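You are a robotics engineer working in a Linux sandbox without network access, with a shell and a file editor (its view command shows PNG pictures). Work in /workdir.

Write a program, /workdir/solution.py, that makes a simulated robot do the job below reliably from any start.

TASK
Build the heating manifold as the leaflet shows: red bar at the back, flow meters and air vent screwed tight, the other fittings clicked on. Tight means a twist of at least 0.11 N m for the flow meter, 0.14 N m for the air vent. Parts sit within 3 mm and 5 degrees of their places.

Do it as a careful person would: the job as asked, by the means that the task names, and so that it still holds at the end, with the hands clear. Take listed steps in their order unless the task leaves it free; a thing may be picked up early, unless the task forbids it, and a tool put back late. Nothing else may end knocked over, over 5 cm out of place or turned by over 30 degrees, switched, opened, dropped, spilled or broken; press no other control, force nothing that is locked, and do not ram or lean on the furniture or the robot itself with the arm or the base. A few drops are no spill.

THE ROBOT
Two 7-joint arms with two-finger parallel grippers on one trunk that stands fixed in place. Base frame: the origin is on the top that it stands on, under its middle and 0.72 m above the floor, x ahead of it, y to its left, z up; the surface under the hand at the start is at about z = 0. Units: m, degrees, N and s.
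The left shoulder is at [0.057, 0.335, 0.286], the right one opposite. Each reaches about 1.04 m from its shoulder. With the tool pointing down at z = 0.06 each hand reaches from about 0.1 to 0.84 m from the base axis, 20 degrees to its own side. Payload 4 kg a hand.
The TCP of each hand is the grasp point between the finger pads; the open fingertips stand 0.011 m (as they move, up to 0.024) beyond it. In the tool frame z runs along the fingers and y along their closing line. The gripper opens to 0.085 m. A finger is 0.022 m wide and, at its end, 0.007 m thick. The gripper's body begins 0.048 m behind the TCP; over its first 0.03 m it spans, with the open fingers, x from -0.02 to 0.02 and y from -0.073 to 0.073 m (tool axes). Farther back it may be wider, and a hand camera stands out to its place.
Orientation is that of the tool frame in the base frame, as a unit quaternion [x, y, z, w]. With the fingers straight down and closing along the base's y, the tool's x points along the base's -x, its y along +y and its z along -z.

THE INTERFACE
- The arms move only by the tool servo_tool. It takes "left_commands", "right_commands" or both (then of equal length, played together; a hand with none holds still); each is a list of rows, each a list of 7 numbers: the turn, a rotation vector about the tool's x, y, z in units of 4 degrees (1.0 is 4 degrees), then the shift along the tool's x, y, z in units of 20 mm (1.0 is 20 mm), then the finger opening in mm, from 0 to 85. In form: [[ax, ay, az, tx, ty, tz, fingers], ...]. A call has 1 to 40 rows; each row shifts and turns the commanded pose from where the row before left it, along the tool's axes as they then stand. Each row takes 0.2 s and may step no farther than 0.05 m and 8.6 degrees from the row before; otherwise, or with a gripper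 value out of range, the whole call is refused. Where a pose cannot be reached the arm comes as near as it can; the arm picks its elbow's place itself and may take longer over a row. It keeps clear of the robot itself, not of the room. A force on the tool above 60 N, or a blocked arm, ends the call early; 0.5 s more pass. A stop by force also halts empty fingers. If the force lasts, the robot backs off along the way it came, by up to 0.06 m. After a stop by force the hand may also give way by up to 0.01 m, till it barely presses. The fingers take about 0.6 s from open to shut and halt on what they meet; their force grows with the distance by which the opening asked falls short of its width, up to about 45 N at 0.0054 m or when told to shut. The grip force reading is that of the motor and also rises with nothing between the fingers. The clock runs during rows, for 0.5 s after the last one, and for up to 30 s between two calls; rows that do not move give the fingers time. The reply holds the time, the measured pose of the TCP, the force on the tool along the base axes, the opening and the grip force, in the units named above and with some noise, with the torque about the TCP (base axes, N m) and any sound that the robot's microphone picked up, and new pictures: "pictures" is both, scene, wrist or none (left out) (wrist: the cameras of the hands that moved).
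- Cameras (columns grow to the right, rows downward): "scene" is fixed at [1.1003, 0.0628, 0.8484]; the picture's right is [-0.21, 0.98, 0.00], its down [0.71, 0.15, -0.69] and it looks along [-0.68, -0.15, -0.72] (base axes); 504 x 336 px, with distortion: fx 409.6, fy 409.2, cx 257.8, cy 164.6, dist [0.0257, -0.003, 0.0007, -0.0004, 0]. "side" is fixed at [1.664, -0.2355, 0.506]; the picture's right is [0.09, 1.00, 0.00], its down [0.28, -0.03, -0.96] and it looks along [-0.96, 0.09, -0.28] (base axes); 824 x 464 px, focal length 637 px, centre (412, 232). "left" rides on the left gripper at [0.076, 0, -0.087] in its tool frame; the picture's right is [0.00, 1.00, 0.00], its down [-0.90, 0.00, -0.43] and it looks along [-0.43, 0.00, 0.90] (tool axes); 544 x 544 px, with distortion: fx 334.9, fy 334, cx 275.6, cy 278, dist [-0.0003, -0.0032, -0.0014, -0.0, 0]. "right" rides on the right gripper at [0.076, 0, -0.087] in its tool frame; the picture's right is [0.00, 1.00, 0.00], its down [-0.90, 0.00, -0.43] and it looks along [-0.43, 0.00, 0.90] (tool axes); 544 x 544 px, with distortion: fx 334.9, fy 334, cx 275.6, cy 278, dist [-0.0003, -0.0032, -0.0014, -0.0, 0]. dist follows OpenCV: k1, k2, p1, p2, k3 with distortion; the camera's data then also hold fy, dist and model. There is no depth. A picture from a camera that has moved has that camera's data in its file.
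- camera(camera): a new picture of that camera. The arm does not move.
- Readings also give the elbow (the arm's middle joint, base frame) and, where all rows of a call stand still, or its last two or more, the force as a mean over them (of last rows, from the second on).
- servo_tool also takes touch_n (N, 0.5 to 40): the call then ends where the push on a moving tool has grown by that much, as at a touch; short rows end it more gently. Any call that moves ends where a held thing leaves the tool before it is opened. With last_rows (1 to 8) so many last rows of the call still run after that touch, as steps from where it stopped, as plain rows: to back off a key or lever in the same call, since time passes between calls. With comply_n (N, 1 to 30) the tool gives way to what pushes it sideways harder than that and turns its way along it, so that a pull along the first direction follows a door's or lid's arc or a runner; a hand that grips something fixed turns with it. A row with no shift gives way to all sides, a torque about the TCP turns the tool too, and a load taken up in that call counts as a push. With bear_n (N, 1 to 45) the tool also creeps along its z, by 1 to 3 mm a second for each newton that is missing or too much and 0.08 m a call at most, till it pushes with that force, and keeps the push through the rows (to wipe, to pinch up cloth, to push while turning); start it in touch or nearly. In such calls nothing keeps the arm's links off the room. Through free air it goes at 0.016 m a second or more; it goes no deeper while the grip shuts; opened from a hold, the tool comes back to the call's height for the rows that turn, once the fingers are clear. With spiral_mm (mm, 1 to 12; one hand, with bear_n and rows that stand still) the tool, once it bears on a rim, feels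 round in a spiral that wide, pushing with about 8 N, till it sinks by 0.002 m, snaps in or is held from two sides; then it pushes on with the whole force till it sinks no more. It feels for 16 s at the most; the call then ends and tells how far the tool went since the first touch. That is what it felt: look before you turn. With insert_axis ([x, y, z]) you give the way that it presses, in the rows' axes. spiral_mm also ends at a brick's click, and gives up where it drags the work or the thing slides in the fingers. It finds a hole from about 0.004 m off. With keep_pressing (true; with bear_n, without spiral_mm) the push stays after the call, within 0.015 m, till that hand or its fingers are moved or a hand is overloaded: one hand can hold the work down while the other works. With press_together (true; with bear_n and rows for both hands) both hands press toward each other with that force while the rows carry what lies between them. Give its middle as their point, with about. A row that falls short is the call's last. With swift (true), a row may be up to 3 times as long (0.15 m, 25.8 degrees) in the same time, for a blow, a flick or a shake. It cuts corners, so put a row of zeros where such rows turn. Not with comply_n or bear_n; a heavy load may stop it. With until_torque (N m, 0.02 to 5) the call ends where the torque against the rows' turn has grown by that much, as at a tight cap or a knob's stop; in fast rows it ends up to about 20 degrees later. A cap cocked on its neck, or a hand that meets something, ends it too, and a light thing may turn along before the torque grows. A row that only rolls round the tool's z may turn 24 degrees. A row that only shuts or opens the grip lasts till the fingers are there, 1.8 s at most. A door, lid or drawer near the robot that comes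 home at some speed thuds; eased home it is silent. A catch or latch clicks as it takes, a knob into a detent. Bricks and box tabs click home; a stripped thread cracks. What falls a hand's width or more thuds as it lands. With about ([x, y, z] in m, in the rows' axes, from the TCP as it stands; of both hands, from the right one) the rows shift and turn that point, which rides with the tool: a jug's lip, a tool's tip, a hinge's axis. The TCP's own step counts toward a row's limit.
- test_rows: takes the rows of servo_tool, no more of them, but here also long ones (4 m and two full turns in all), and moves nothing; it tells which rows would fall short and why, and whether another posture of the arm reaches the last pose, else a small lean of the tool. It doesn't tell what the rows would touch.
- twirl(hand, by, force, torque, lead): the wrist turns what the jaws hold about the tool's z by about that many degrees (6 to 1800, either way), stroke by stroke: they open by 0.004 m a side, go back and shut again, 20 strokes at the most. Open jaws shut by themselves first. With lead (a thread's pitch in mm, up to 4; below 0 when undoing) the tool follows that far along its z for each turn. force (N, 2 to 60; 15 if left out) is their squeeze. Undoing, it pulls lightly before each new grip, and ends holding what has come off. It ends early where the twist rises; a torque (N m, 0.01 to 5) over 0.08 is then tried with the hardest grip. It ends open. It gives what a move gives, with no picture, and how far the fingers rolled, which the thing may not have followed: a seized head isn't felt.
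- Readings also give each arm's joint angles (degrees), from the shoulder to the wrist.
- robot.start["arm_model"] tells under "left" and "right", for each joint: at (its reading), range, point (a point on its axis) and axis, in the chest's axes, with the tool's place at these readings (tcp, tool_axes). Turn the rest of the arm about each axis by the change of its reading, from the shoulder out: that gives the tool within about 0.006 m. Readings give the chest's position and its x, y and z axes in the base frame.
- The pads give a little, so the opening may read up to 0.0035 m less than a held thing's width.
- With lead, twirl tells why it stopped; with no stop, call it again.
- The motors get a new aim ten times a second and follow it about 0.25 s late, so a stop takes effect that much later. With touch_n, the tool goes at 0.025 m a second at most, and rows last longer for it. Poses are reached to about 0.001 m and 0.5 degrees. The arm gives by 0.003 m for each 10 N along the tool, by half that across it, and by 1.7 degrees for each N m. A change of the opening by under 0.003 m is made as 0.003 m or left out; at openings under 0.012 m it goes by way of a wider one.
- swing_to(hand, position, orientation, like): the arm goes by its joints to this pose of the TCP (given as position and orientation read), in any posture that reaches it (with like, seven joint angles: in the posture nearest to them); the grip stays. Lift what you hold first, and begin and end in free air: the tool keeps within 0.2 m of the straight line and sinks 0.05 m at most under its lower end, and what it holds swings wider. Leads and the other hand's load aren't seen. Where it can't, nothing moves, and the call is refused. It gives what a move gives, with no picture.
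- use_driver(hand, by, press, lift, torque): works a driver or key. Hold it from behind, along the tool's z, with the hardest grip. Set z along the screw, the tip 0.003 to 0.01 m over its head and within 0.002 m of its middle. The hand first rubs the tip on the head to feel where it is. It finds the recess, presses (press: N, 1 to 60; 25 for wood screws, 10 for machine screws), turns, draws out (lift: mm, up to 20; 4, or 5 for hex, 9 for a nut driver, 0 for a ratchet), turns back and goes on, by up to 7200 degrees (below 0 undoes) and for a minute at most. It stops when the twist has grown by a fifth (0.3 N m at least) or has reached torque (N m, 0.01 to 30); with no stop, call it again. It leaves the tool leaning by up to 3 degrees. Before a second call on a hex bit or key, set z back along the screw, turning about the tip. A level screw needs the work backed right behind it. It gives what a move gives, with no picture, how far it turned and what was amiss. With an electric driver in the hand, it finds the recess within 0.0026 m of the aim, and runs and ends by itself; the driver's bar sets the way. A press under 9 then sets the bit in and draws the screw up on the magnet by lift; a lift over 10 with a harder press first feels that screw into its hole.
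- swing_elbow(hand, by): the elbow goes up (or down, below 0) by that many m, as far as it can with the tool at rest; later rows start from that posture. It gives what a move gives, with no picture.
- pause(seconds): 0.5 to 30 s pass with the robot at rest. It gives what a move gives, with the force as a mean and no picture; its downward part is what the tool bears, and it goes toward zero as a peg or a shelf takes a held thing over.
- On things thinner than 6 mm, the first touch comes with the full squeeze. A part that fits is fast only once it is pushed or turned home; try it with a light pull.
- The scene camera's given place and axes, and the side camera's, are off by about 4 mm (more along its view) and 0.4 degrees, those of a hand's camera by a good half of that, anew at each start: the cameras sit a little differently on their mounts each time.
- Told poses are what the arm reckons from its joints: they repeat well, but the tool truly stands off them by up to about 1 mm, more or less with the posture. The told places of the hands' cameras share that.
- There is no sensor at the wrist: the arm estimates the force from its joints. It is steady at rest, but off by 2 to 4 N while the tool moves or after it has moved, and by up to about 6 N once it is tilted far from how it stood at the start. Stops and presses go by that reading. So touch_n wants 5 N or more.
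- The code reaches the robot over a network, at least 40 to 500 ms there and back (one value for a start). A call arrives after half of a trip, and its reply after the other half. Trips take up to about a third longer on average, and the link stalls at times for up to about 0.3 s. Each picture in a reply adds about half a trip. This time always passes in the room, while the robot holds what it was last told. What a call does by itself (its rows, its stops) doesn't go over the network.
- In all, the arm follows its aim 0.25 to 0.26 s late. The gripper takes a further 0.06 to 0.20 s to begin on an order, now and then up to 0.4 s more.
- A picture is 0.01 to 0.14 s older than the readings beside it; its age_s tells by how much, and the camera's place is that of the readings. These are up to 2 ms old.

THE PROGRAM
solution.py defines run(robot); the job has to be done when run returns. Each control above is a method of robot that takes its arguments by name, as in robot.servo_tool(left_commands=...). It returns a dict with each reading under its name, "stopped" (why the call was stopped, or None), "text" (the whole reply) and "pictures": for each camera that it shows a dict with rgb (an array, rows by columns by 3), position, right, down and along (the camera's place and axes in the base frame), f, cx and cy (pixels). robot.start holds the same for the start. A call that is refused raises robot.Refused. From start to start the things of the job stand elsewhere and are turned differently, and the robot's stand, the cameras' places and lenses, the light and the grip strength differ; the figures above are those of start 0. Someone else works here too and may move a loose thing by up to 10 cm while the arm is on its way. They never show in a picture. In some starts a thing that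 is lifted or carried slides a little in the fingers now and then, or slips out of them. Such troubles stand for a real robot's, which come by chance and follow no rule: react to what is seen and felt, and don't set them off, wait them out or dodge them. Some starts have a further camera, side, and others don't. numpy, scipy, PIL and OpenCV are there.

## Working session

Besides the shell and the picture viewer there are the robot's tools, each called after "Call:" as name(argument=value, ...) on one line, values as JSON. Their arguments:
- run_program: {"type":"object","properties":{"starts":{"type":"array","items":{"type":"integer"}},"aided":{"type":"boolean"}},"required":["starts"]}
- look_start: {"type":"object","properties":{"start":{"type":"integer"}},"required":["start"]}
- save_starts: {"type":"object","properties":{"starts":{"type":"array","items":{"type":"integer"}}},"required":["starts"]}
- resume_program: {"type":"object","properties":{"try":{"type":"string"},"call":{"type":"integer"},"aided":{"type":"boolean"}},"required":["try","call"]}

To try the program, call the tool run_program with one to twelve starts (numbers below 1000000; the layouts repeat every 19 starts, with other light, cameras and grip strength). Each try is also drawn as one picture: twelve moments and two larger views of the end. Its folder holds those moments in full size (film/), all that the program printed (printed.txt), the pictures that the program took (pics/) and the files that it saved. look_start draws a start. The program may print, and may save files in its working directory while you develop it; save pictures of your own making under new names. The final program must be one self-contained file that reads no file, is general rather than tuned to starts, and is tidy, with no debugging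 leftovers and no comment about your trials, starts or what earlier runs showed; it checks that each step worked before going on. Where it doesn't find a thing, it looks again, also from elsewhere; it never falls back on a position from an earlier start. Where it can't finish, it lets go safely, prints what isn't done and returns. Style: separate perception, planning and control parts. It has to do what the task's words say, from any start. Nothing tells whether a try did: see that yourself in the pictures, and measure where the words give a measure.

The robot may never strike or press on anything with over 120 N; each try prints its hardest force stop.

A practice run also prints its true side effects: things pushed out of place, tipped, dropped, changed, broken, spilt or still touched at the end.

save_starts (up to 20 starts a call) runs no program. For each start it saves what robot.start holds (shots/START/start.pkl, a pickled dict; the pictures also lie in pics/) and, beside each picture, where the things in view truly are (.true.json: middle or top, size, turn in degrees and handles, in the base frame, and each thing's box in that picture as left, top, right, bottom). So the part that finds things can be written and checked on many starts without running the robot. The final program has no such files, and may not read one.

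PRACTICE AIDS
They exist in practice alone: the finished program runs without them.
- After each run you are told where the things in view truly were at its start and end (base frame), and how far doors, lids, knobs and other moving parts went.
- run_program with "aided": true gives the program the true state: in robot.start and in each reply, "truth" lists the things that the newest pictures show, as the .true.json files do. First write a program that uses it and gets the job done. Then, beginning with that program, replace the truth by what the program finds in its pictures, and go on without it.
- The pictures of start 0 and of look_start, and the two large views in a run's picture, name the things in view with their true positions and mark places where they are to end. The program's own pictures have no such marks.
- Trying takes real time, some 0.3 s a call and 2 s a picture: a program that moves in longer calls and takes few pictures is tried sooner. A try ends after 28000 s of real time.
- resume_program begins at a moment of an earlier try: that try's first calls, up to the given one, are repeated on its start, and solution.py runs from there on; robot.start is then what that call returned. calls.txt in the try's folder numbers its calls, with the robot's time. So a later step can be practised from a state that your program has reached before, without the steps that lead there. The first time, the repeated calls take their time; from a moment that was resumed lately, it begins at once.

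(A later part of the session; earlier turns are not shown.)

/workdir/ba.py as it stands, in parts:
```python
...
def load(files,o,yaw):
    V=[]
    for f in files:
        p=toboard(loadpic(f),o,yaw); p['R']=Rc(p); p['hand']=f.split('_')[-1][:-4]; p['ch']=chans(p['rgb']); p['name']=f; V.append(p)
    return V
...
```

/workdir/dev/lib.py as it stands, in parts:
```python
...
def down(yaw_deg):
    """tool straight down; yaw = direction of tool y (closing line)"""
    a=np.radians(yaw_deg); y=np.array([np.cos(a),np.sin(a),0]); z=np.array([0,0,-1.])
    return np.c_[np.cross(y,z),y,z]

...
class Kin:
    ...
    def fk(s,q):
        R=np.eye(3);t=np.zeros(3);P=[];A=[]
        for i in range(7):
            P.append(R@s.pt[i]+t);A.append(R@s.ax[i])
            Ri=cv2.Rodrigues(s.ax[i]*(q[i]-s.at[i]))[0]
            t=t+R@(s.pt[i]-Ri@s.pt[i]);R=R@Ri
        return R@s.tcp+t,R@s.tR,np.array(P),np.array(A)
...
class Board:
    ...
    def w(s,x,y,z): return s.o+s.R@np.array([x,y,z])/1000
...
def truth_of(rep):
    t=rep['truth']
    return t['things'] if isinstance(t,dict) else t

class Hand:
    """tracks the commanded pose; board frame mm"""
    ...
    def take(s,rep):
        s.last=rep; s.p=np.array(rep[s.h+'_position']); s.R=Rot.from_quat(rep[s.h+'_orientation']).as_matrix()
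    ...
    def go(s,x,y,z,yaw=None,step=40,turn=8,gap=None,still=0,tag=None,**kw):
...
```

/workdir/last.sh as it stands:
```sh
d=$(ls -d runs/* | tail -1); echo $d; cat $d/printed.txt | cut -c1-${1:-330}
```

```bash
cd /workdir; cat >> dev/lib.py <<'E'
def unit(v): return v/np.linalg.norm(v)
def twist(a,b,axis): return np.degrees(np.arctan2(np.cross(a,b)@axis,a@b))
def wrap(a): return (a+180)%360-180
class Geo:
    def __init__(s,start,hand):
        k=Kin(start,hand); s.k=k
        s.S,E,W=k.pt[1],k.pt[3],k.pt[5]
        s.l1,s.l2,s.l3=np.linalg.norm(E-s.S),np.linalg.norm(W-E),np.linalg.norm(k.tcp-W)
        at=np.degrees(k.at)
        links=[np.array([0,0,1.]),unit(E-s.S),unit(W-E),k.tR[:,2]]
        s.tsign=np.sign([k.ax[2*i]@links[i] for i in range(4)])
        s.off=0; s.off=at[::2]-s.angles(E,W,k.tR,np.sign(at[1]),np.sign(at[5]))[::2]
    def angles(s,E,W,R,s2=1,s6=1):
        links=[np.array([0,0,1.]),unit(E-s.S),unit(W-E),R[:,2]]
        sg=[s2,1,s6]
        hinges=[np.array([0,1.,0])]+[sg[i]*unit(np.cross(links[i],links[i+1])) for i in range(3)]+[R[:,1]]
        q=np.zeros(7)
        q[1::2]=[sg[i]*np.degrees(np.arccos(links[i]@links[i+1])) for i in range(3)]
        q[::2]=wrap(s.tsign*[twist(hinges[i],hinges[i+1],links[i]) for i in range(4)]+s.off)
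        return q
    def elbow(s,W,swivel):
        d=np.linalg.norm(W-s.S); n=(W-s.S)/d; a=(s.l1**2-s.l2**2+d*d)/(2*d); r=np.sqrt(max(s.l1**2-a*a,1e-6))
        up=unit(np.array([0,0,1.])-n*n[2]); side=np.cross(n,up); w=np.radians(swivel)
        return s.S+a*n+r*(np.cos(w)*up+np.sin(w)*side)
    def post(s,p,R,swivel):
        W=p-s.l3*R[:,2]; E=s.elbow(W,swivel)
        return min((s.angles(E,W,R,s2) for s2 in (1,-1)),key=lambda q:abs(q[2])),E
E
cat > t1.py <<'E'
exec(open('dev/lib.py').read())
for n in (0,4,15):
  st=pickle.load(open(f'shots/{n}/start.pkl','rb'))
  for h in ('right','left'):
    g=Geo(st,h); print(h,g.S,g.l1,g.l2,g.l3,g.tsign,wrap(g.off))
    for p,sw in (((0.064,0.155,0.2),40),((0.5,0,0.1),0)):
        q,E=g.post(np.array(p),down(45),sw); pp,RR,_,_=g.k.fk(np.radians(q)); print('  ',q.round(0),E,pp,np.degrees(Rot.from_matrix(RR@down(45).T).magnitude()).round(1))
E
python3 t1.py
cat > dev/e8.py <<'E'
def run(robot):
    B=Board(truth_of(robot.start)); L=Hand(robot,'left',B); R=Hand(robot,'right',B)
    g=Geo(robot.start,'right')
    def swing(a,p,Rm,like):
        try:
            rep=robot.swing_to(hand=a.h,position=list(p),orientation=list(Rot.from_matrix(Rm).as_quat()),like=list(map(float,like))); a.take(rep); a.cp,a.cR=p,Rm
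            print('swing',np.round(like),rep[a.h+'_joint angles'],rep[a.h+'_elbow'],rep['time']); return True
        except robot.Refused as e: print('refused',np.round(like),e); return False
    def test(a,x,y,z,yaw):
        rows=a.rows(B.w(x,y,z),down(B.yaw+yaw),0.04,8,a.gap); t=robot.test_rows(**{a.h+'_commands':rows})['text']; print('test',x,y,z,yaw,t[:400]); return 'every row' in t
    gl=Geo(robot.start,'left'); p=np.array([0.38,0.64,0.42]); swing(L,p,down(90),gl.post(p,down(90),0)[0])
    R.go(0,0,330,-90,gap=40); print(R.last['right_elbow'])
    if test(R,301.8,-125,200,-90): R.go(301.8,-125,200,-90); print(R.last['right_joint angles'],R.last['right_elbow']); test(R,301.8,-125,54,-90)
    if test(R,279.3,-28,200,-90): R.go(279.3,-28,200,-90); print(R.last['right_joint angles'],R.last['right_elbow']); test(R,279.3,-28,54,-90)
    if test(R,279.3,40,200,-90): R.go(279.3,40,200,-90); print(R.last['right_joint angles'],R.last['right_elbow']); test(R,279.3,40,54,-90)
    if test(R,341.3,40,200,-90): R.go(341.3,40,200,-90); print(R.last['right_joint angles'],R.last['right_elbow']); test(R,341.3,40,54,-90)
    for sw in (20,30,45,60):
        p=B.w(341.3,40,200); Rm=down(B.yaw-90)
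        if swing(R,p,Rm,g.post(p,Rm,sw)[0]): test(R,341.3,40,78,-90); test(R,0,42,200,-90)
E
cat dev/lib.py dev/e8.py > solution.py
```

```text
right [ 0.0584 -0.3352  0.2857] 0.4208650267590962 0.3144809911035826 0.30950072697817366 [ 1. -1. -1. -1.] [   1.1545    2.2899    0.1511 -178.8196]
   [ 56.  42. -59.  87.  38.  74.  15.] [ 0.2187 -0.1039  0.5986] [0.0725 0.1492 0.2001] 1.7
   [38. 44.  2. 80.  0. 56. 99.] [ 0.2929 -0.1572  0.5864] [ 0.5073 -0.0021  0.0999] 1.9
left [0.0575 0.3346 0.2857] 0.42084480636824306 0.31437374881877395 0.30950008077543695 [-1.  1.  1.  1.] [   1.6096    2.6377    0.5251 -178.9007]
   [   3.  -29.  -54.  137.  -26.   62. -175.] [-0.1449  0.3397  0.6547] [0.0615 0.1549 0.199 ] 1.1
   [  39.   44.    3.   80.    1.   56. -171.] [0.2926 0.1568 0.5861] [0.5088 0.0027 0.1   ] 2.6
right [ 0.0641 -0.3335  0.2857] 0.4207471568531391 0.3144467363481453 0.30950008077543373 [ 1. -1. -1. -1.] [   0.0068    1.2963   -0.4884 -178.7956]
   [ 56.  42. -60.  87.  37.  73.  15.] [ 0.2221 -0.1016  0.5992] [0.0665 0.1464 0.2033] 0.8
   [37. 44.  1. 81. -0. 55. 99.] [ 0.2953 -0.1566  0.5895] [ 0.501 -0.003  0.1  ] 0.5
left [0.0627 0.3347 0.2857] 0.42086592877067164 0.31441984670182643 0.3095000161550885 [-1.  1.  1.  1.] [   1.3001    2.52      0.2566 -178.7844]
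   [   4.  -29.  -54.  137.  -27.   63. -177.] [-0.1394  0.3458  0.6547] [0.056  0.1543 0.1989] 1.1
   [  39.   44.    3.   81.    0.   55. -171.] [0.2948 0.1571 0.5886] [0.5039 0.0034 0.1   ] 2.1
right [ 0.0574 -0.3348  0.2858] 0.42082728181262957 0.3144287102662509 0.30950003231017736 [ 1. -1. -1. -1.] [   0.1069    1.2961   -0.4324 -178.8031]
   [ 55.  42. -60.  87.  37.  74.  15.] [ 0.2183 -0.104   0.5988] [0.0726 0.1477 0.2033] 0.8
   [37. 44.  1. 80. -0. 56. 99.] [ 0.2925 -0.1569  0.5861] [ 0.5074 -0.0014  0.0999] 0.6
left [0.0641 0.3262 0.2858] 0.420828484622239 0.3144199005137035 0.30950021001609224 [-1.  1.  1.  1.] [  -0.9927    0.4716    0.8053 -179.1299]
   [   5.  -29.  -54.  138.  -25.   63. -178.] [-0.138   0.3475  0.6543] [0.058  0.166  0.1958] 0.6
   [  36.   43.    0.   82.    1.   54. -171.] [0.2951 0.1533 0.5921] [0.5054 0.0165 0.1   ] 1.0
```

Call:
run_program(starts=[0], aided=true)

```text
start 0: the program ran to its end; ended at 30 s after 26 calls; force stops 0; side effects: none; picture: runs/014_start0/film.png
truly, at the start (base frame, m): flow bar middle [0.447, 0.009, 0.056], turned 135.0 degrees; return bar middle [0.498, 0.06, 0.056], turned 135.0 degrees; bar clamp middle [0.608, -0.17, 0.031], turned 135.0 degrees; bar clamp middle [0.642, -0.204, 0.031], turned 135.0 degrees; bar clamp middle [0.676, -0.238, 0.031], turned 135.0 degrees; bar clamp middle [0.71, -0.272, 0.031], turned 135.0 degrees; flow meter middle [0.152, 0.067, 0.052], turned 135.0 degrees; valve actuator middle [0.494, -0.277, 0.044], turned 135.0 degrees; flow meter middle [0.108, 0.111, 0.052], turned 135.0 degrees; valve actuator middle [0.547, -0.33, 0.044], turned 135.0 degrees; flow meter middle [0.064, 0.155, 0.052], turned 135.0 degrees; valve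 actuator middle [0.547, -0.224, 0.044], turned 135.0 degrees; flow meter middle [0.2, 0.115, 0.052], turned 135.0 degrees; valve actuator middle [0.6, -0.277, 0.044], turned 135.0 degrees; dial thermometer middle [0.265, 0.187, 0.033], turned 135.0 degrees; red valve handle middle [0.675, -0.124, 0.028], turned 135.0 degrees
truly, at the end (base frame, m): flow bar middle [0.447, 0.009, 0.056], turned 135.0 degrees; return bar middle [0.498, 0.06, 0.056], turned 135.0 degrees; bar clamp middle [0.608, -0.17, 0.031], turned 135.0 degrees; bar clamp middle [0.642, -0.204, 0.031], turned 135.0 degrees; bar clamp middle [0.676, -0.238, 0.031], turned 135.0 degrees; bar clamp middle [0.71, -0.272, 0.031], turned 135.0 degrees; flow meter middle [0.152, 0.067, 0.052], turned 135.0 degrees; valve actuator middle [0.494, -0.277, 0.044], turned 135.0 degrees; flow meter middle [0.108, 0.111, 0.052], turned 135.0 degrees; valve actuator middle [0.547, -0.33, 0.044], turned 135.0 degrees; flow meter middle [0.064, 0.155, 0.052], turned 135.0 degrees; valve actuator middle [0.547, -0.224, 0.044], turned 135.0 degrees; flow meter middle [0.2, 0.115, 0.052], turned 135.0 degrees; valve actuator middle [0.6, -0.277, 0.044], turned 135.0 degrees; dial thermometer middle [0.265, 0.187, 0.033], turned 135.0 degrees; red valve handle middle [0.675, -0.124, 0.028], turned 135.0 degrees
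swing [ -42.   18.    3.   63.    1.   98. -135.] [-40.4, 18.5, 5.9, 63.2, -1.7, 98.3, -134.1] [0.1592, 0.4209, 0.685] 14.3
go 0 0 330             t16 [  0.5   0.1 329.5] yaw -90.0 lean [-0.2  0.2] F [-0.9  0.5 -0.5] T [-0.32 -0.3  -0.22] gap 39.7 0.0 q7 77.9 
[0.1711, -0.32, 0.692]
test 301.8 -125 200 -90 every row is in reach
go 301.8 -125 200      t19 [ 301.6 -125.5  201.2] yaw -89.8 lean [-0.1  0.2] F [-0.1  1.6 -0.9] T [-0.43 -0.13  0.04] gap 39.7 0.1 q7 43.1 
[59.1, 48.7, -38.0, 60.3, 28.0, 79.4, 43.1] [0.2272, -0.065, 0.5668]
test 301.8 -125 54 -90 every row is in reach
test 279.3 -28 200 -90 every row is in reach
go 279.3 -28 200       t21 [279.5 -28.2 200.2] yaw -89.8 lean [-0.2  0.2] F [0.4 0.1 0.5] T [-0.23 -0.09 -0.02] gap 39.7 0.1 q7 35.9 
[55.1, 37.2, -40.6, 83.8, 25.0, 68.5, 35.9] [0.2091, -0.1281, 0.624]
test 279.3 -28 54 -90 every row is in reach
test 279.3 40 200 -90 every row is in reach
go 279.3 40 200        t22 [279.2  40.4 200.2] yaw -89.8 lean [-0.3  0. ] F [0.4 0.4 0.8] T [-0.4   0.04  0.01] gap 39.7 0.2 q7 30.4 
[55.7, 30.6, -42.5, 95.3, 22.8, 63.2, 30.4] [0.184, -0.1601, 0.65]
test 279.3 40 54 -90 every row is in reach
test 341.3 40 200 -90 every row is in reach
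go 341.3 40 200        t24 [341.9  40.  200. ] yaw -89.9 lean [-0.4  0.2] F [-0.6  1.6  0.1] T [-0.47 -0.01 -0.1 ] gap 39.7 0.2 q7 25.1 
[65.0, 35.7, -40.8, 86.5, 24.4, 67.4, 25.1] [0.169, -0.1141, 0.6303]
test 341.3 40 54 -90 every row is in reach
swing [ 69.  33. -32.  87.  20.  66.  30.] [68.7, 33.6, -33.5, 86.9, 19.6, 65.6, 29.1] [0.15, -0.118, 0.638] 24.8
test 341.3 40 78 -90 every row is in reach
test 0 42 200 -90 every row is in reach
swing [ 62.  37. -47.  87.  29.  69.  22.] [61.9, 37.4, -46.6, 86.6, 28.3, 68.5, 22.0] [0.185, -0.111, 0.6229] 26.3
test 341.3 40 78 -90 every row is in reach
test 0 42 200 -90 every row is in reach
swing [ 54.  45. -64.  87.  42.  76.  12.] [55.5, 43.8, -62.0, 86.4, 39.4, 74.0, 13.1] [0.2301, -0.0978, 0.5928] 27.9
test 341.3 40 78 -90 every row is in reach
test 0 42 200 -90 every row is in reach
swing [ 51.  53. -79.  87.  52.  85.   4.] [52.3, 51.2, -75.0, 86.1, 49.5, 81.0, 5.6] [0.266, -0.0801, 0.554] 29.4
test 341.3 40 78 -90 every row is in reach
test 0 42 200 -90 every row is in reach
```

```bash
cd /workdir; sh last.sh 460 | head -10
```

```text
runs/014_start0
swing [ -42.   18.    3.   63.    1.   98. -135.] [-40.4, 18.5, 5.9, 63.2, -1.7, 98.3, -134.1] [0.1592, 0.4209, 0.685] 14.3
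go 0 0 330             t16 [  0.5   0.1 329.5] yaw -90.0 lean [-0.2  0.2] F [-0.9  0.5 -0.5] T [-0.32 -0.3  -0.22] gap 39.7 0.0 q7 77.9 
[0.1711, -0.32, 0.692]
test 301.8 -125 200 -90 every row is in reach
go 301.8 -125 200      t19 [ 301.6 -125.5  201.2] yaw -89.8 lean [-0.1  0.2] F [-0.1  1.6 -0.9] T [-0.43 -0.13  0.04] gap 39.7 0.1 q7 43.1 
[59.1, 48.7, -38.0, 60.3, 28.0, 79.4, 43.1] [0.2272, -0.065, 0.5668]
test 301.8 -125 54 -90 every row is in reach
test 279.3 -28 200 -90 every row is in reach
go 279.3 -28 200       t21 [279.5 -28.2 200.2] yaw -89.8 lean [-0.2  0.2] F [0.4 0.1 0.5] T [-0.23 -0.09 -0.02] gap 39.7 0.1 q7 35.9 
```

```bash
cd /workdir; ls; ls dev runs shots; cat dev/lib.py; cat geo.py; cat last.sh
```

```text
ba.py
ba4.pkl
dev
geo.py
last.sh
pics
runs
sheet.py
shots
solution.py
start0
t1.py
t2.py
t3.py
t4.py
tab.py
v
dev:
e1.py
e2.py
e3.py
e4.py
e5.py
e6.py
e7.py
e8.py
lib.py

runs:
002_start16
003_start0
004_start0
005_start4
006_start4
007_start4
008_start4
009_start4
010_start4
011_start4
012_start4
013_start4
014_start0

shots:
0
1
10
12
13
14
15
16
17
18
2
3
4
5
6
7
8
9
import numpy as np, cv2, pickle
from scipy.spatial.transform import Rotation as Rot
np.set_printoptions(precision=4, suppress=True, linewidth=160)

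def down(yaw_deg):
    """tool straight down; yaw = direction of tool y (closing line)"""
    a=np.radians(yaw_deg); y=np.array([np.cos(a),np.sin(a),0]); z=np.array([0,0,-1.])
    return np.c_[np.cross(y,z),y,z]

class Arm:
    def __init__(s,robot,hand):
        s.r=robot; s.h=hand; s.last=robot.start; s.sync(robot.start); s.gap=min(85,robot.start[hand+'_finger_gap']*1000)
    def meas(s,rep=None):
        rep=rep or s.last
        return np.array(rep[s.h+'_position']),Rot.from_quat(rep[s.h+'_orientation']).as_matrix()
    def sync(s,rep):
        s.last=rep; s.p,s.R=s.meas(rep)
    def rows(s,p,R,step=0.04,turn=8.0,gap=None,p0=None,R0=None):
        p0=s.p if p0 is None else p0; R0=s.R if R0 is None else R0
        gap=s.gap if gap is None else gap
        rv=Rot.from_matrix(R0.T@R).as_rotvec()
        n=max(1,int(np.ceil(np.linalg.norm(p-p0)/step)),int(np.ceil(np.degrees(np.linalg.norm(rv))/turn)))
        out=[];Rk=R0
        for k in range(n):
            out.append([*map(float,np.degrees(rv)/n/4),*map(float,Rk.T@(p-p0)/n/0.02),float(gap)])
            Rk=Rk@Rot.from_rotvec(rv/n).as_matrix()
        return out
    def call(s,rows,**kw):
        rep=s.r.servo_tool(**{s.h+'_commands':rows},**kw); s.gap=rows[-1][6]
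        s.sync(rep); return rep
    def move(s,p,R=None,step=0.04,turn=8.0,gap=None,still=0,**kw):
        p=np.array(p,float); R=s.R if R is None else R
        rows=s.rows(p,R,step,turn,gap)
        rows+= [[0]*6+[rows[-1][6]]]*still
        while len(rows)>40:
            s.call(rows[:40]); rows=s.rows(p,R,step,turn,gap)
        rep=s.call(rows,**kw)
        s.err=(s.p-p,np.degrees(Rot.from_matrix(s.R@R.T).as_rotvec()))
        return rep
    def grip(s,gap,**kw): return s.call([[0]*6+[gap]],**kw)
    def swing(s,p,R,like=None):
        kw={} if like is None else {'like':list(map(float,like))}
        rep=s.r.swing_to(hand=s.h,position=list(map(float,p)),orientation=list(map(float,Rot.from_matrix(R).as_quat())),**kw)
        s.sync(rep); return rep
    def show(s,tag=''):
        l=s.last;h=s.h
        print(tag,'t',l['time'],'p',s.p,'F',l[h+'_contact_force'],'T',l[h+'_torque'],'gap',l[h+'_finger_gap'],l[h+'_grasp_force'],'q',l[h+'_joint angles'],'stop',l['stopped'])

class Kin:
    def __init__(s,start,hand):
        m=start['arm_model'][hand]
        C=np.array(start['chest axes']).T; c=np.array(start['chest position'])
        s.at=np.radians(m['at']); s.lim=np.radians(m['range'])
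        s.pt=np.array(m['point'])@C.T+c; s.ax=np.array(m['axis'])@C.T; s.ax/=np.linalg.norm(s.ax,axis=1,keepdims=True)
        s.tcp=C@np.array(m['tcp'])+c; s.tR=Rot.from_matrix(C@np.array(m['tool_axes']).T).as_matrix()
    def fk(s,q):
        R=np.eye(3);t=np.zeros(3);P=[];A=[]
        for i in range(7):
            P.append(R@s.pt[i]+t);A.append(R@s.ax[i])
            Ri=cv2.Rodrigues(s.ax[i]*(q[i]-s.at[i]))[0]
            t=t+R@(s.pt[i]-Ri@s.pt[i]);R=R@Ri
        return R@s.tcp+t,R@s.tR,np.array(P),np.array(A)
    def ik(s,p,R,q0,it=60):
        q=np.array(q0,float)
        for _ in range(it):
            pp,RR,P,A=s.fk(q)
            e=np.r_[p-pp,0.3*cv2.Rodrigues(R@RR.T)[0].ravel()]
            if np.linalg.norm(e)<1e-4: return q,True
            J=np.r_[np.cross(A,pp-P).T,0.3*A.T]
            dq=J.T@np.linalg.solve(J@J.T+1e-4*np.eye(6),e)
            q=np.clip(q+dq*min(1,0.3/np.abs(dq).max()),s.lim[:,0],s.lim[:,1])
        return q,False
def campose(c,look,up=np.array([0,0,1.])):
    look=look/np.linalg.norm(look); right=np.cross(look,up); right/=np.linalg.norm(right); dn=np.cross(look,right)
    Ct=np.array([[0,1,0],[-0.9032,0,-0.4293],[-0.4293,0,0.9032]])
    R=np.c_[right,dn,look]@Ct
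    R=Rot.from_matrix(R).as_matrix()
    return c-R@np.array([0.076,0,-0.087]),R

class Board:
    def __init__(s,truth):
        fb=[t for t in truth if t['name']=='flow bar'][0]
        s.yaw=fb['yaw']; s.R=Rot.from_euler('z',s.yaw,degrees=True).as_matrix(); s.o=np.array([*fb['centre'][:2],0.])+s.R@np.array([0.0322,0.128,0])
    def w(s,x,y,z): return s.o+s.R@np.array([x,y,z])/1000
    def b(s,p): return s.R.T@(np.array(p)-s.o)*1000
def truth_of(rep):
    t=rep['truth']
    return t['things'] if isinstance(t,dict) else t

class Hand:
    """tracks the commanded pose; board frame mm"""
    def __init__(s,robot,hand,B):
        s.r=robot; s.h=hand; s.B=B; s.take(robot.start); s.cp,s.cR=s.p,s.R; s.gap=min(85,robot.start[hand+'_finger_gap']*1000)
    def take(s,rep):
        s.last=rep; s.p=np.array(rep[s.h+'_position']); s.R=Rot.from_quat(rep[s.h+'_orientation']).as_matrix()
    def resync(s): s.cp,s.cR=s.p,s.R
    def rows(s,p,R,step,turn,gap):
        rv=Rot.from_matrix(s.cR.T@R).as_rotvec()
        n=max(1,int(np.ceil(np.linalg.norm(p-s.cp)/step)),int(np.ceil(np.degrees(np.linalg.norm(rv))/turn)))
        out=[];Rk=s.cR
        for k in range(n):
            out.append([*map(float,np.degrees(rv)/n/4),*map(float,Rk.T@(p-s.cp)/n/0.02),float(gap)])
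            Rk=Rk@Rot.from_rotvec(rv/n).as_matrix()
        return out
    def call(s,rows,**kw):
        rep=s.r.servo_tool(**{s.h+'_commands':rows},**kw); s.gap=rows[-1][6]; s.take(rep)
        if rep['stopped'] or 'bear_n' in kw: s.resync()
        return rep
    def go(s,x,y,z,yaw=None,step=40,turn=8,gap=None,still=0,tag=None,**kw):
        p=s.B.w(x,y,z); R=s.cR if yaw is None else (down(s.B.yaw+yaw) if np.isscalar(yaw) else yaw)
        gap=s.gap if gap is None else gap
        rows=s.rows(p,R,step/1000,turn,gap)+[[0]*6+[gap]]*still
        s.cp,s.cR=p,R
        while len(rows)>40: s.call(rows[:40]); rows=rows[40:]
        rep=s.call(rows,**kw)
        if 'out of reach' in rep['text']: print(rep['text'][-400:]); raise SystemExit
        s.show(tag or 'go %g %g %g'%(x,y,z)); return rep
    def grip(s,gap,**kw):
        rep=s.call([[0]*6+[gap]],**kw); s.show('grip %g'%gap); return rep
    def bear(s,n,rows=1,**kw):
        rep=s.call([[0]*6+[s.gap]]*rows,bear_n=n,**kw); s.show('bear %g'%n); return rep
    def twirl(s,**kw):
        rep=s.r.twirl(hand=s.h,**kw); s.take(rep); s.resync(); s.gap=rep[s.h+'_finger_gap']*1000; s.show('twirl %s'%kw); return rep
    def show(s,tag=''):
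        l=s.last;h=s.h
        Rb=s.B.R.T@s.R; yaw=np.degrees(np.arctan2(Rb[1,1],Rb[0,1]))
        extra=[x for x in l['text'].split('\n') if not x.startswith(('left_','right_','time','chest','left joints','right joints','pictures'))]
        print(f"{tag:22s} t{l['time']:.0f}",np.round(s.B.b(s.p),1),'yaw %.1f'%yaw,'lean',np.round(np.degrees(Rb[:2,2]),1),'F',np.round(s.B.R.T@l[h+'_contact_force'],1),'T',np.round(s.B.R.T@l[h+'_torque'],2),'gap %.1f'%(l[h+'_finger_gap']*1000),l[h+'_grasp_force'],'q7',l[h+'_joint angles'][6],' | '.join(extra).replace('the commanded pose now lies on the row\'s line, as far along as the tool got','').replace('the force on the tool changed by as much as was asked','TOUCH'))
    def truth(s,name):
        t=truth_of(s.r.camera(camera='scene'))
        t=[x for x in t if any(n in x['name'] for n in name.split(','))]
        for x in sorted(t,key=lambda x:np.linalg.norm(np.array(x['centre'][:2])-s.p[:2]))[:1]:
            print('    TRUE',x['name'],np.round(s.B.b(x['centre']),1),'yaw',round(x['yaw']-s.B.yaw,1),'tilt',x['tilt'],x['foot_top_z'])
def board4():
    return Board([dict(name='flow bar',centre=[0.573,0.14,0],yaw=90.)])

def lift(a,z,**kw):
    b=a.B.b(a.p); a.resync(); a.go(b[0],b[1],z+15,step=20,still=1,**kw); a.resync()
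def unit(v): return v/np.linalg.norm(v)
def twist(a,b,axis): return np.degrees(np.arctan2(np.cross(a,b)@axis,a@b))
def wrap(a): return (a+180)%360-180
class Geo:
    def __init__(s,start,hand):
        k=Kin(start,hand); s.k=k
        s.S,E,W=k.pt[1],k.pt[3],k.pt[5]
        s.l1,s.l2,s.l3=np.linalg.norm(E-s.S),np.linalg.norm(W-E),np.linalg.norm(k.tcp-W)
        at=np.degrees(k.at)
        links=[np.array([0,0,1.]),unit(E-s.S),unit(W-E),k.tR[:,2]]
        s.tsign=np.sign([k.ax[2*i]@links[i] for i in range(4)])
        s.off=0; s.off=at[::2]-s.angles(E,W,k.tR,np.sign(at[1]),np.sign(at[5]))[::2]
    def angles(s,E,W,R,s2=1,s6=1):
        links=[np.array([0,0,1.]),unit(E-s.S),unit(W-E),R[:,2]]
        sg=[s2,1,s6]
        hinges=[np.array([0,1.,0])]+[sg[i]*unit(np.cross(links[i],links[i+1])) for i in range(3)]+[R[:,1]]
        q=np.zeros(7)
        q[1::2]=[sg[i]*np.degrees(np.arccos(links[i]@links[i+1])) for i in range(3)]
        q[::2]=wrap(s.tsign*[twist(hinges[i],hinges[i+1],links[i]) for i in range(4)]+s.off)
        return q
    def elbow(s,W,swivel):
        d=np.linalg.norm(W-s.S); n=(W-s.S)/d; a=(s.l1**2-s.l2**2+d*d)/(2*d); r=np.sqrt(max(s.l1**2-a*a,1e-6))
        up=unit(np.array([0,0,1.])-n*n[2]); side=np.cross(n,up); w=np.radians(swivel)
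        return s.S+a*n+r*(np.cos(w)*up+np.sin(w)*side)
    def post(s,p,R,swivel):
        W=p-s.l3*R[:,2]; E=s.elbow(W,swivel)
        return min((s.angles(E,W,R,s2) for s2 in (1,-1)),key=lambda q:abs(q[2])),E
import cv2, numpy as np, json, pickle
def loadpic(path):
    d=json.load(open(path.replace('.png','.json')))
    d={k:(np.array(v) if isinstance(v,list) else v) for k,v in d.items()}
    d['rgb']=cv2.imread(path)[:,:,::-1].copy()
    return d
def K(p): return np.array([[p['f'],0,p['cx']],[0,p.get('fy',p['f']),p['cy']],[0,0,1.]])
def D(p): return np.array(p.get('dist',np.zeros(5)),float)
def Rc(p):
    R=np.array([p['right'],p['down'],p['along']],float)
    u,_,vt=np.linalg.svd(R); return u@vt
def ray(p,uv):
    n=cv2.undistortPoints(np.array(uv,float).reshape(-1,1,2),K(p),D(p)).reshape(-1,2)
    d=np.c_[n,np.ones(len(n))]@Rc(p)
    return d/np.linalg.norm(d,axis=1,keepdims=True)
def onplane(p,uv,z):
    d=ray(p,uv); o=np.array(p['position'])
    return o+d*((z-o[2])/d[:,2])[:,None]
def proj(p,X):
    Xc=(np.array(X,float).reshape(-1,3)-p['position'])@Rc(p).T
    return cv2.projectPoints(Xc,np.zeros(3),np.zeros(3),K(p),D(p))[0].reshape(-1,2)
def tri(ps,uvs):
    A=np.zeros((3,3));b=np.zeros(3)
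    for p,uv in zip(ps,uvs):
        d=ray(p,uv)[0];M=np.eye(3)-np.outer(d,d);A+=M;b+=M@p['position']
    return np.linalg.solve(A,b)
from scipy.spatial.transform import Rotation as Rot
def toboard(p,o,yaw):
    """camera expressed in board frame, mm"""
    R=Rot.from_euler('z',yaw,degrees=True).as_matrix(); q=dict(p)
    q['position']=R.T@(np.array(p['position'])-np.array([o[0],o[1],0]))*1000
    for k in ('right','down','along'): q[k]=R.T@p[k]
    return q
def ortho(p,x0,x1,y0,y1,z,s=4,grid=10,gamma=1.0,plane='xy'):
    xs=np.arange(x0,x1,1/s)+.5/s; ys=np.arange(y1,y0,-1/s)-.5/s
    X,Y=np.meshgrid(xs,ys); Z=np.full(X.size,z)
    P={'xy':np.c_[X.ravel(),Y.ravel(),Z],'xz':np.c_[X.ravel(),Z,Y.ravel()],'yz':np.c_[Z,X.ravel(),Y.ravel()]}[plane]
    uv=proj(p,P).reshape(*X.shape,2).astype(np.float32)
    im=cv2.remap(p['rgb'][:,:,::-1].copy(),uv[...,0],uv[...,1],cv2.INTER_CUBIC)
    if gamma!=1: im=(255*(im/255.)**gamma).astype(np.uint8)
    if grid:
        for x in range(int(np.ceil(x0/grid))*grid,int(x1)+1,grid):
            for y in range(int(np.ceil(y0/grid))*grid,int(y1)+1,grid):
                cv2.circle(im,(int((x-x0)*s),int((y1-y)*s)),1,(0,255,0),-1)
            if x%(2*grid)==0: cv2.putText(im,str(x),(int((x-x0)*s)-12,10),0,0.38,(0,255,255),1)
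        for y in range(int(np.ceil(y0/grid))*grid,int(y1)+1,grid):
            if y%(2*grid)==0: cv2.putText(im,str(y),(0,int((y1-y)*s)+4),0,0.38,(0,255,255),1)
    return im
d=$(ls -d runs/* | tail -1); echo $d; cat $d/printed.txt | cut -c1-${1:-330}
```

```bash
cd /workdir; cat ba.py; cat sheet.py; ls runs/012_start4 runs/012_start4/pics | head -80
```

```text
from geo import *
from scipy import ndimage, optimize, sparse
import glob, sys
np.set_printoptions(precision=2,suppress=True,linewidth=170)
def chans(rgb):
    f=rgb.astype(np.float32); r,g,b=f[...,0],f[...,1],f[...,2]; s=r+g+b+40
    return dict(lum=f.mean(2)/255,red=(r-g)/255,blue=(b-r)/255,brass=((r+g)/2-b)/255)
def circle(c,r,n=32):
    a=np.arange(n)*2*np.pi/n; u=np.c_[np.cos(a),np.sin(a),0*a]
    return np.array(c)+r*u,u
def rect(c,w,h,n=8):
    t=(np.arange(n)+.5)/n*1.7-0.85; o=np.ones(n)
    P=np.r_[np.c_[t*w,o*h],np.c_[t*w,-o*h],np.c_[o*w,t*h],np.c_[-o*w,t*h]]
    N=np.r_[np.c_[0*o,o],np.c_[0*o,-o],np.c_[o,0*o],np.c_[-o,0*o]]
    return np.array(c)+np.c_[P,np.zeros(4*n)],np.c_[N,np.zeros(4*n)]
def shape(kind,v): return circle(v[:3],v[3]) if kind=='c' else rect(v[:3],v[3],v[4])
def fproj(p,X,corr=None):
    Xc=(X-p['position'])@p['R'].T
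    if corr is not None: Xc=(Xc-corr[:3])@cv2.Rodrigues(np.radians(corr[3:6]))[0]
    x,y=Xc[:,0]/Xc[:,2],Xc[:,1]/Xc[:,2]; k1,k2,p1,p2,k3=D(p); r2=x*x+y*y; g=1+k1*r2+k2*r2*r2
    s=1 if corr is None or len(corr)<7 else 1+corr[6]/100
    return np.c_[s*p['f']*(x*g+2*p1*x*y+p2*(r2+2*x*x))+p['cx'],s*p['fy']*(y*g+p1*(r2+2*y*y)+2*p2*x*y)+p['cy']]
def edges(p,img,P,N,corr,rng,sign):
    uv=fproj(p,P,corr); T=np.cross([0,0,1.],N); t=fproj(p,P+0.1*T,corr)-uv; n=np.c_[t[:,1],-t[:,0]]; n/=np.linalg.norm(n,axis=1,keepdims=True)
    n*=np.sign(((fproj(p,P+0.1*N,corr)-uv)*n).sum(1))[:,None]
    s=np.arange(-rng-2,rng+2.01,0.25); q=uv[:,None]+s[None,:,None]*n[:,None]
    v=ndimage.map_coordinates(img,[q[...,1],q[...,0]],order=1,mode='nearest')
    g=-sign*ndimage.gaussian_filter1d(v,3,axis=1,order=1)*4
    k=g[:,8:-8].argmax(1)+8; i=np.arange(len(k)); a,b,c=g[i,k-1],g[i,k],g[i,k+1]
    off=s[k]+0.25*0.5*(a-c)/np.minimum(a-2*b+c,-1e-9)
    ok=(b>0.02)&(b>=a)&(b>=c)&(uv.min(1)>4)&(uv.max(1)<539)&((uv[:,1]<325)|((np.abs(uv[:,0]-274)<100)&(uv[:,1]<470)))
    return uv+off[:,None]*n,n,ok,b
def solve(views,feats,rngs=(8,5,3,2.5),mount=None,fixmount=False):
    names=list(feats); hands=sorted({v['hand'] for v in views})
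    mount=mount or {h:np.zeros(7) for h in hands}; dv=[np.zeros(3) for v in views]
    for rng in rngs:
        obs=[]
        for vi,v in enumerate(views):
            for fi,nm in enumerate(names):
                kind,val,ch,sign=feats[nm][:4]
                P,N=shape(kind,val); Xc=(P[0]-v['position'])@v['R'].T
                if Xc[2]<40 or np.abs(Xc[:2]/Xc[2]).max()>0.9: continue
                d=np.array(val[:3])-v['position']
                if -d[2]/np.linalg.norm(d)<0.6: continue
                e,n,ok,b=edges(v,v['ch'][ch],P+dv[vi],N,mount[v['hand']],rng,sign)
                if len(feats[nm])>4: ok&=(N@d)>0 if feats[nm][4]=='far' else (N@d)<0
                if ok.mean()>(0.8 if len(feats[nm])==4 else 0.4): obs.append((vi,fi,e[ok],n[ok],ok))
        sizes=[len(feats[n][1]) for n in names]; fo=np.r_[0,np.cumsum(sizes)]; mo=fo[-1]; vo=mo+7*len(hands)
        x0=np.concatenate([feats[n][1] for n in names]+[mount[h] for h in hands]+dv).astype(float)
        def res(x):
            out=[]
            for vi,fi,e,n,ok in obs:
                v=views[vi]; h=hands.index(v['hand'])
                P,_=shape(feats[names[fi]][0],x[fo[fi]:fo[fi+1]])
                out.append(((fproj(v,P[ok]+x[vo+3*vi:vo+3*vi+3],x[mo+7*h:mo+7*h+7])-e)*n).sum(1))
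            out.append((x[:mo]-x0[:mo])*0.01)
            out.append((x[mo:vo]-x0[mo:vo])*1000 if fixmount else x[mo:vo]*np.tile([.1,.1,.1,1,1,1,3],len(hands)))
            out.append(x[vo:]/0.4)
            return np.concatenate(out)
        m=len(res(x0)); S=sparse.lil_matrix((m,len(x0)),dtype=int); r=0
        for vi,fi,e,n,ok in obs:
            h=hands.index(views[vi]['hand']); k=len(e)
            S[r:r+k,fo[fi]:fo[fi+1]]=1;S[r:r+k,mo+7*h:mo+7*h+7]=1;S[r:r+k,vo+3*vi:vo+3*vi+3]=1;r+=k
        for j in range(len(x0)): S[r+j,j]=1
        from scipy.optimize._numdiff import approx_derivative, group_columns
        gr=(S.tocsr(),group_columns(S.tocsr())); x=x0.copy()
        for it in range(6):
            f=res(x); J=approx_derivative(res,x,method='2-point',abs_step=1e-4,sparsity=gr,f0=f)
            w=np.ones(m); w[:r]=1/(1+(f[:r]/(max(0.4,rng/5*0.8**it)))**2)
            A=(J.T@sparse.diags(w)@J).toarray(); x-=np.linalg.solve(A,J.T@(w*f))
        f=res(x)
        for i,n in enumerate(names): feats[n]=(feats[n][0],x[fo[i]:fo[i+1]].copy(),*feats[n][2:])
        for i,h in enumerate(hands): mount[h]=x[mo+7*i:mo+7*i+7].copy()
        dv=list(x[vo:].reshape(-1,3)); print('rng',rng,'obs',len(obs),'med',np.median(np.abs(f[:r])))
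    rr=0;st={}
    for vi,fi,e,n,ok in obs: st.setdefault(fi,[]).append(np.median(np.abs(f[rr:rr+len(e)]))); rr+=len(e)
    for i,n in enumerate(names): print(f'{n:10s}',feats[n][1],len(st.get(i,[])),np.round(np.median(st.get(i,[0])),2))
    print(mount); print(np.array(dv).std(0))
    return mount,dv
def load(files,o,yaw):
    V=[]
    for f in files:
        p=toboard(loadpic(f),o,yaw); p['R']=Rc(p); p['hand']=f.split('_')[-1][:-4]; p['ch']=chans(p['rgb']); p['name']=f; V.append(p)
    return V
if __name__=='__main__':
    V=load([f for r in ('005','007') for f in sorted(glob.glob(f'runs/{r}_start4/pics/*[hf]t.png')) if '000_' not in f],(0.445,0.1697),90)
    F={}
    for i,x in enumerate((-75,-25,25,75,147)):
        F[f'hole{i}']=('c',[x,-128,84,7.5],'brass',-1)
        F[f'ring{i}']=('c',[x,-128,84,12],'brass',1,'far')
    for y in (-128,-200): F[f'th{y}']=('c',[-151,y,84,4],'brass',-1); F[f'thr{y}']=('c',[-151,y,84,8.5],'brass',1,'far')
    for i,x in enumerate((-75,-25,25,75)): F[f'post{i}']=('c',[x,-200,78,10],'brass',1,'far')
    F['FLOW']=('r',[-153.5,43,22,28.5,10],'red',1);F['RETURN']=('r',[-153.5,-43,22,28.5,10],'blue',1)
    for i,(x,y) in enumerate(((-265,42),(-340,42),(-265,-33),(-340,-33))): F[f'act{i}']=('c',[x,y,70,10],'blue',1)
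    for i,x in enumerate((-270,-318,-366,-414)):
        for s in (-1,1): F[f'dot{i}{s}']=('c',[x,-115+19*s,44,3.3],'lum',1)
    for x in (225,305): F[f'dial{x}']=('c',[x,-125,46,18.5],'lum',1)
    for i,(x,y) in enumerate(((220,40),(282,40),(344,40),(220,-28))): F[f'mtop{i}']=('c',[x,y,84,7],'lum',1,'far')
    F['vcap']=('c',[282,-28,84,4],'lum',-1)
    m,dv=solve(V,F)
    pickle.dump((m,dv,F),open('ba4.pkl','wb'))
import cv2, numpy as np, sys
def sheet(paths, out, cols, scale=1.0, labels=None):
    ims=[]
    for i,p in enumerate(paths):
        im=cv2.imread(p) if isinstance(p,str) else p
        if im is None: continue
        im=cv2.resize(im,None,fx=scale,fy=scale,interpolation=cv2.INTER_AREA if scale<1 else cv2.INTER_CUBIC)
        if labels: cv2.putText(im,str(labels[i]),(4,16),cv2.FONT_HERSHEY_SIMPLEX,0.55,(0,255,255),2)
        ims.append(im)
    h=max(i.shape[0] for i in ims); w=max(i.shape[1] for i in ims)
    rows=(len(ims)+cols-1)//cols
    o=np.zeros((rows*h,cols*w,3),np.uint8)
    for k,im in enumerate(ims):
        r,c=divmod(k,cols); o[r*h:r*h+im.shape[0],c*w:c*w+im.shape[1]]=im
    cv2.imwrite(out,o)
runs/012_start4:
calls.txt
film
film.png
pics
printed.txt
solution.py

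runs/012_start4/pics:
090_left.json
090_left.png
096_left.json
096_left.png
099_left.json
099_left.png
101_left.json
101_left.png
104_scene.json
104_scene.png
107_left.json
107_left.png
112_left.json
112_left.png
115_left.json
115_left.png
117_left.json
117_left.png
120_scene.json
120_scene.png
126_scene.json
126_scene.png
128_left.json
128_left.png
129_scene.json
129_scene.png
132_left.json
132_left.png
135_left.json
135_left.png
138_left.json
138_left.png
140_scene.json
140_scene.png
146_scene.json
146_scene.png
148_left.json
148_left.png
149_scene.json
149_scene.png
153_right.json
153_right.png
156_right.json
156_right.png
159_right.json
159_right.png
161_scene.json
161_scene.png
165_scene.json
165_scene.png
167_right.json
167_right.png
168_scene.json
168_scene.png
```

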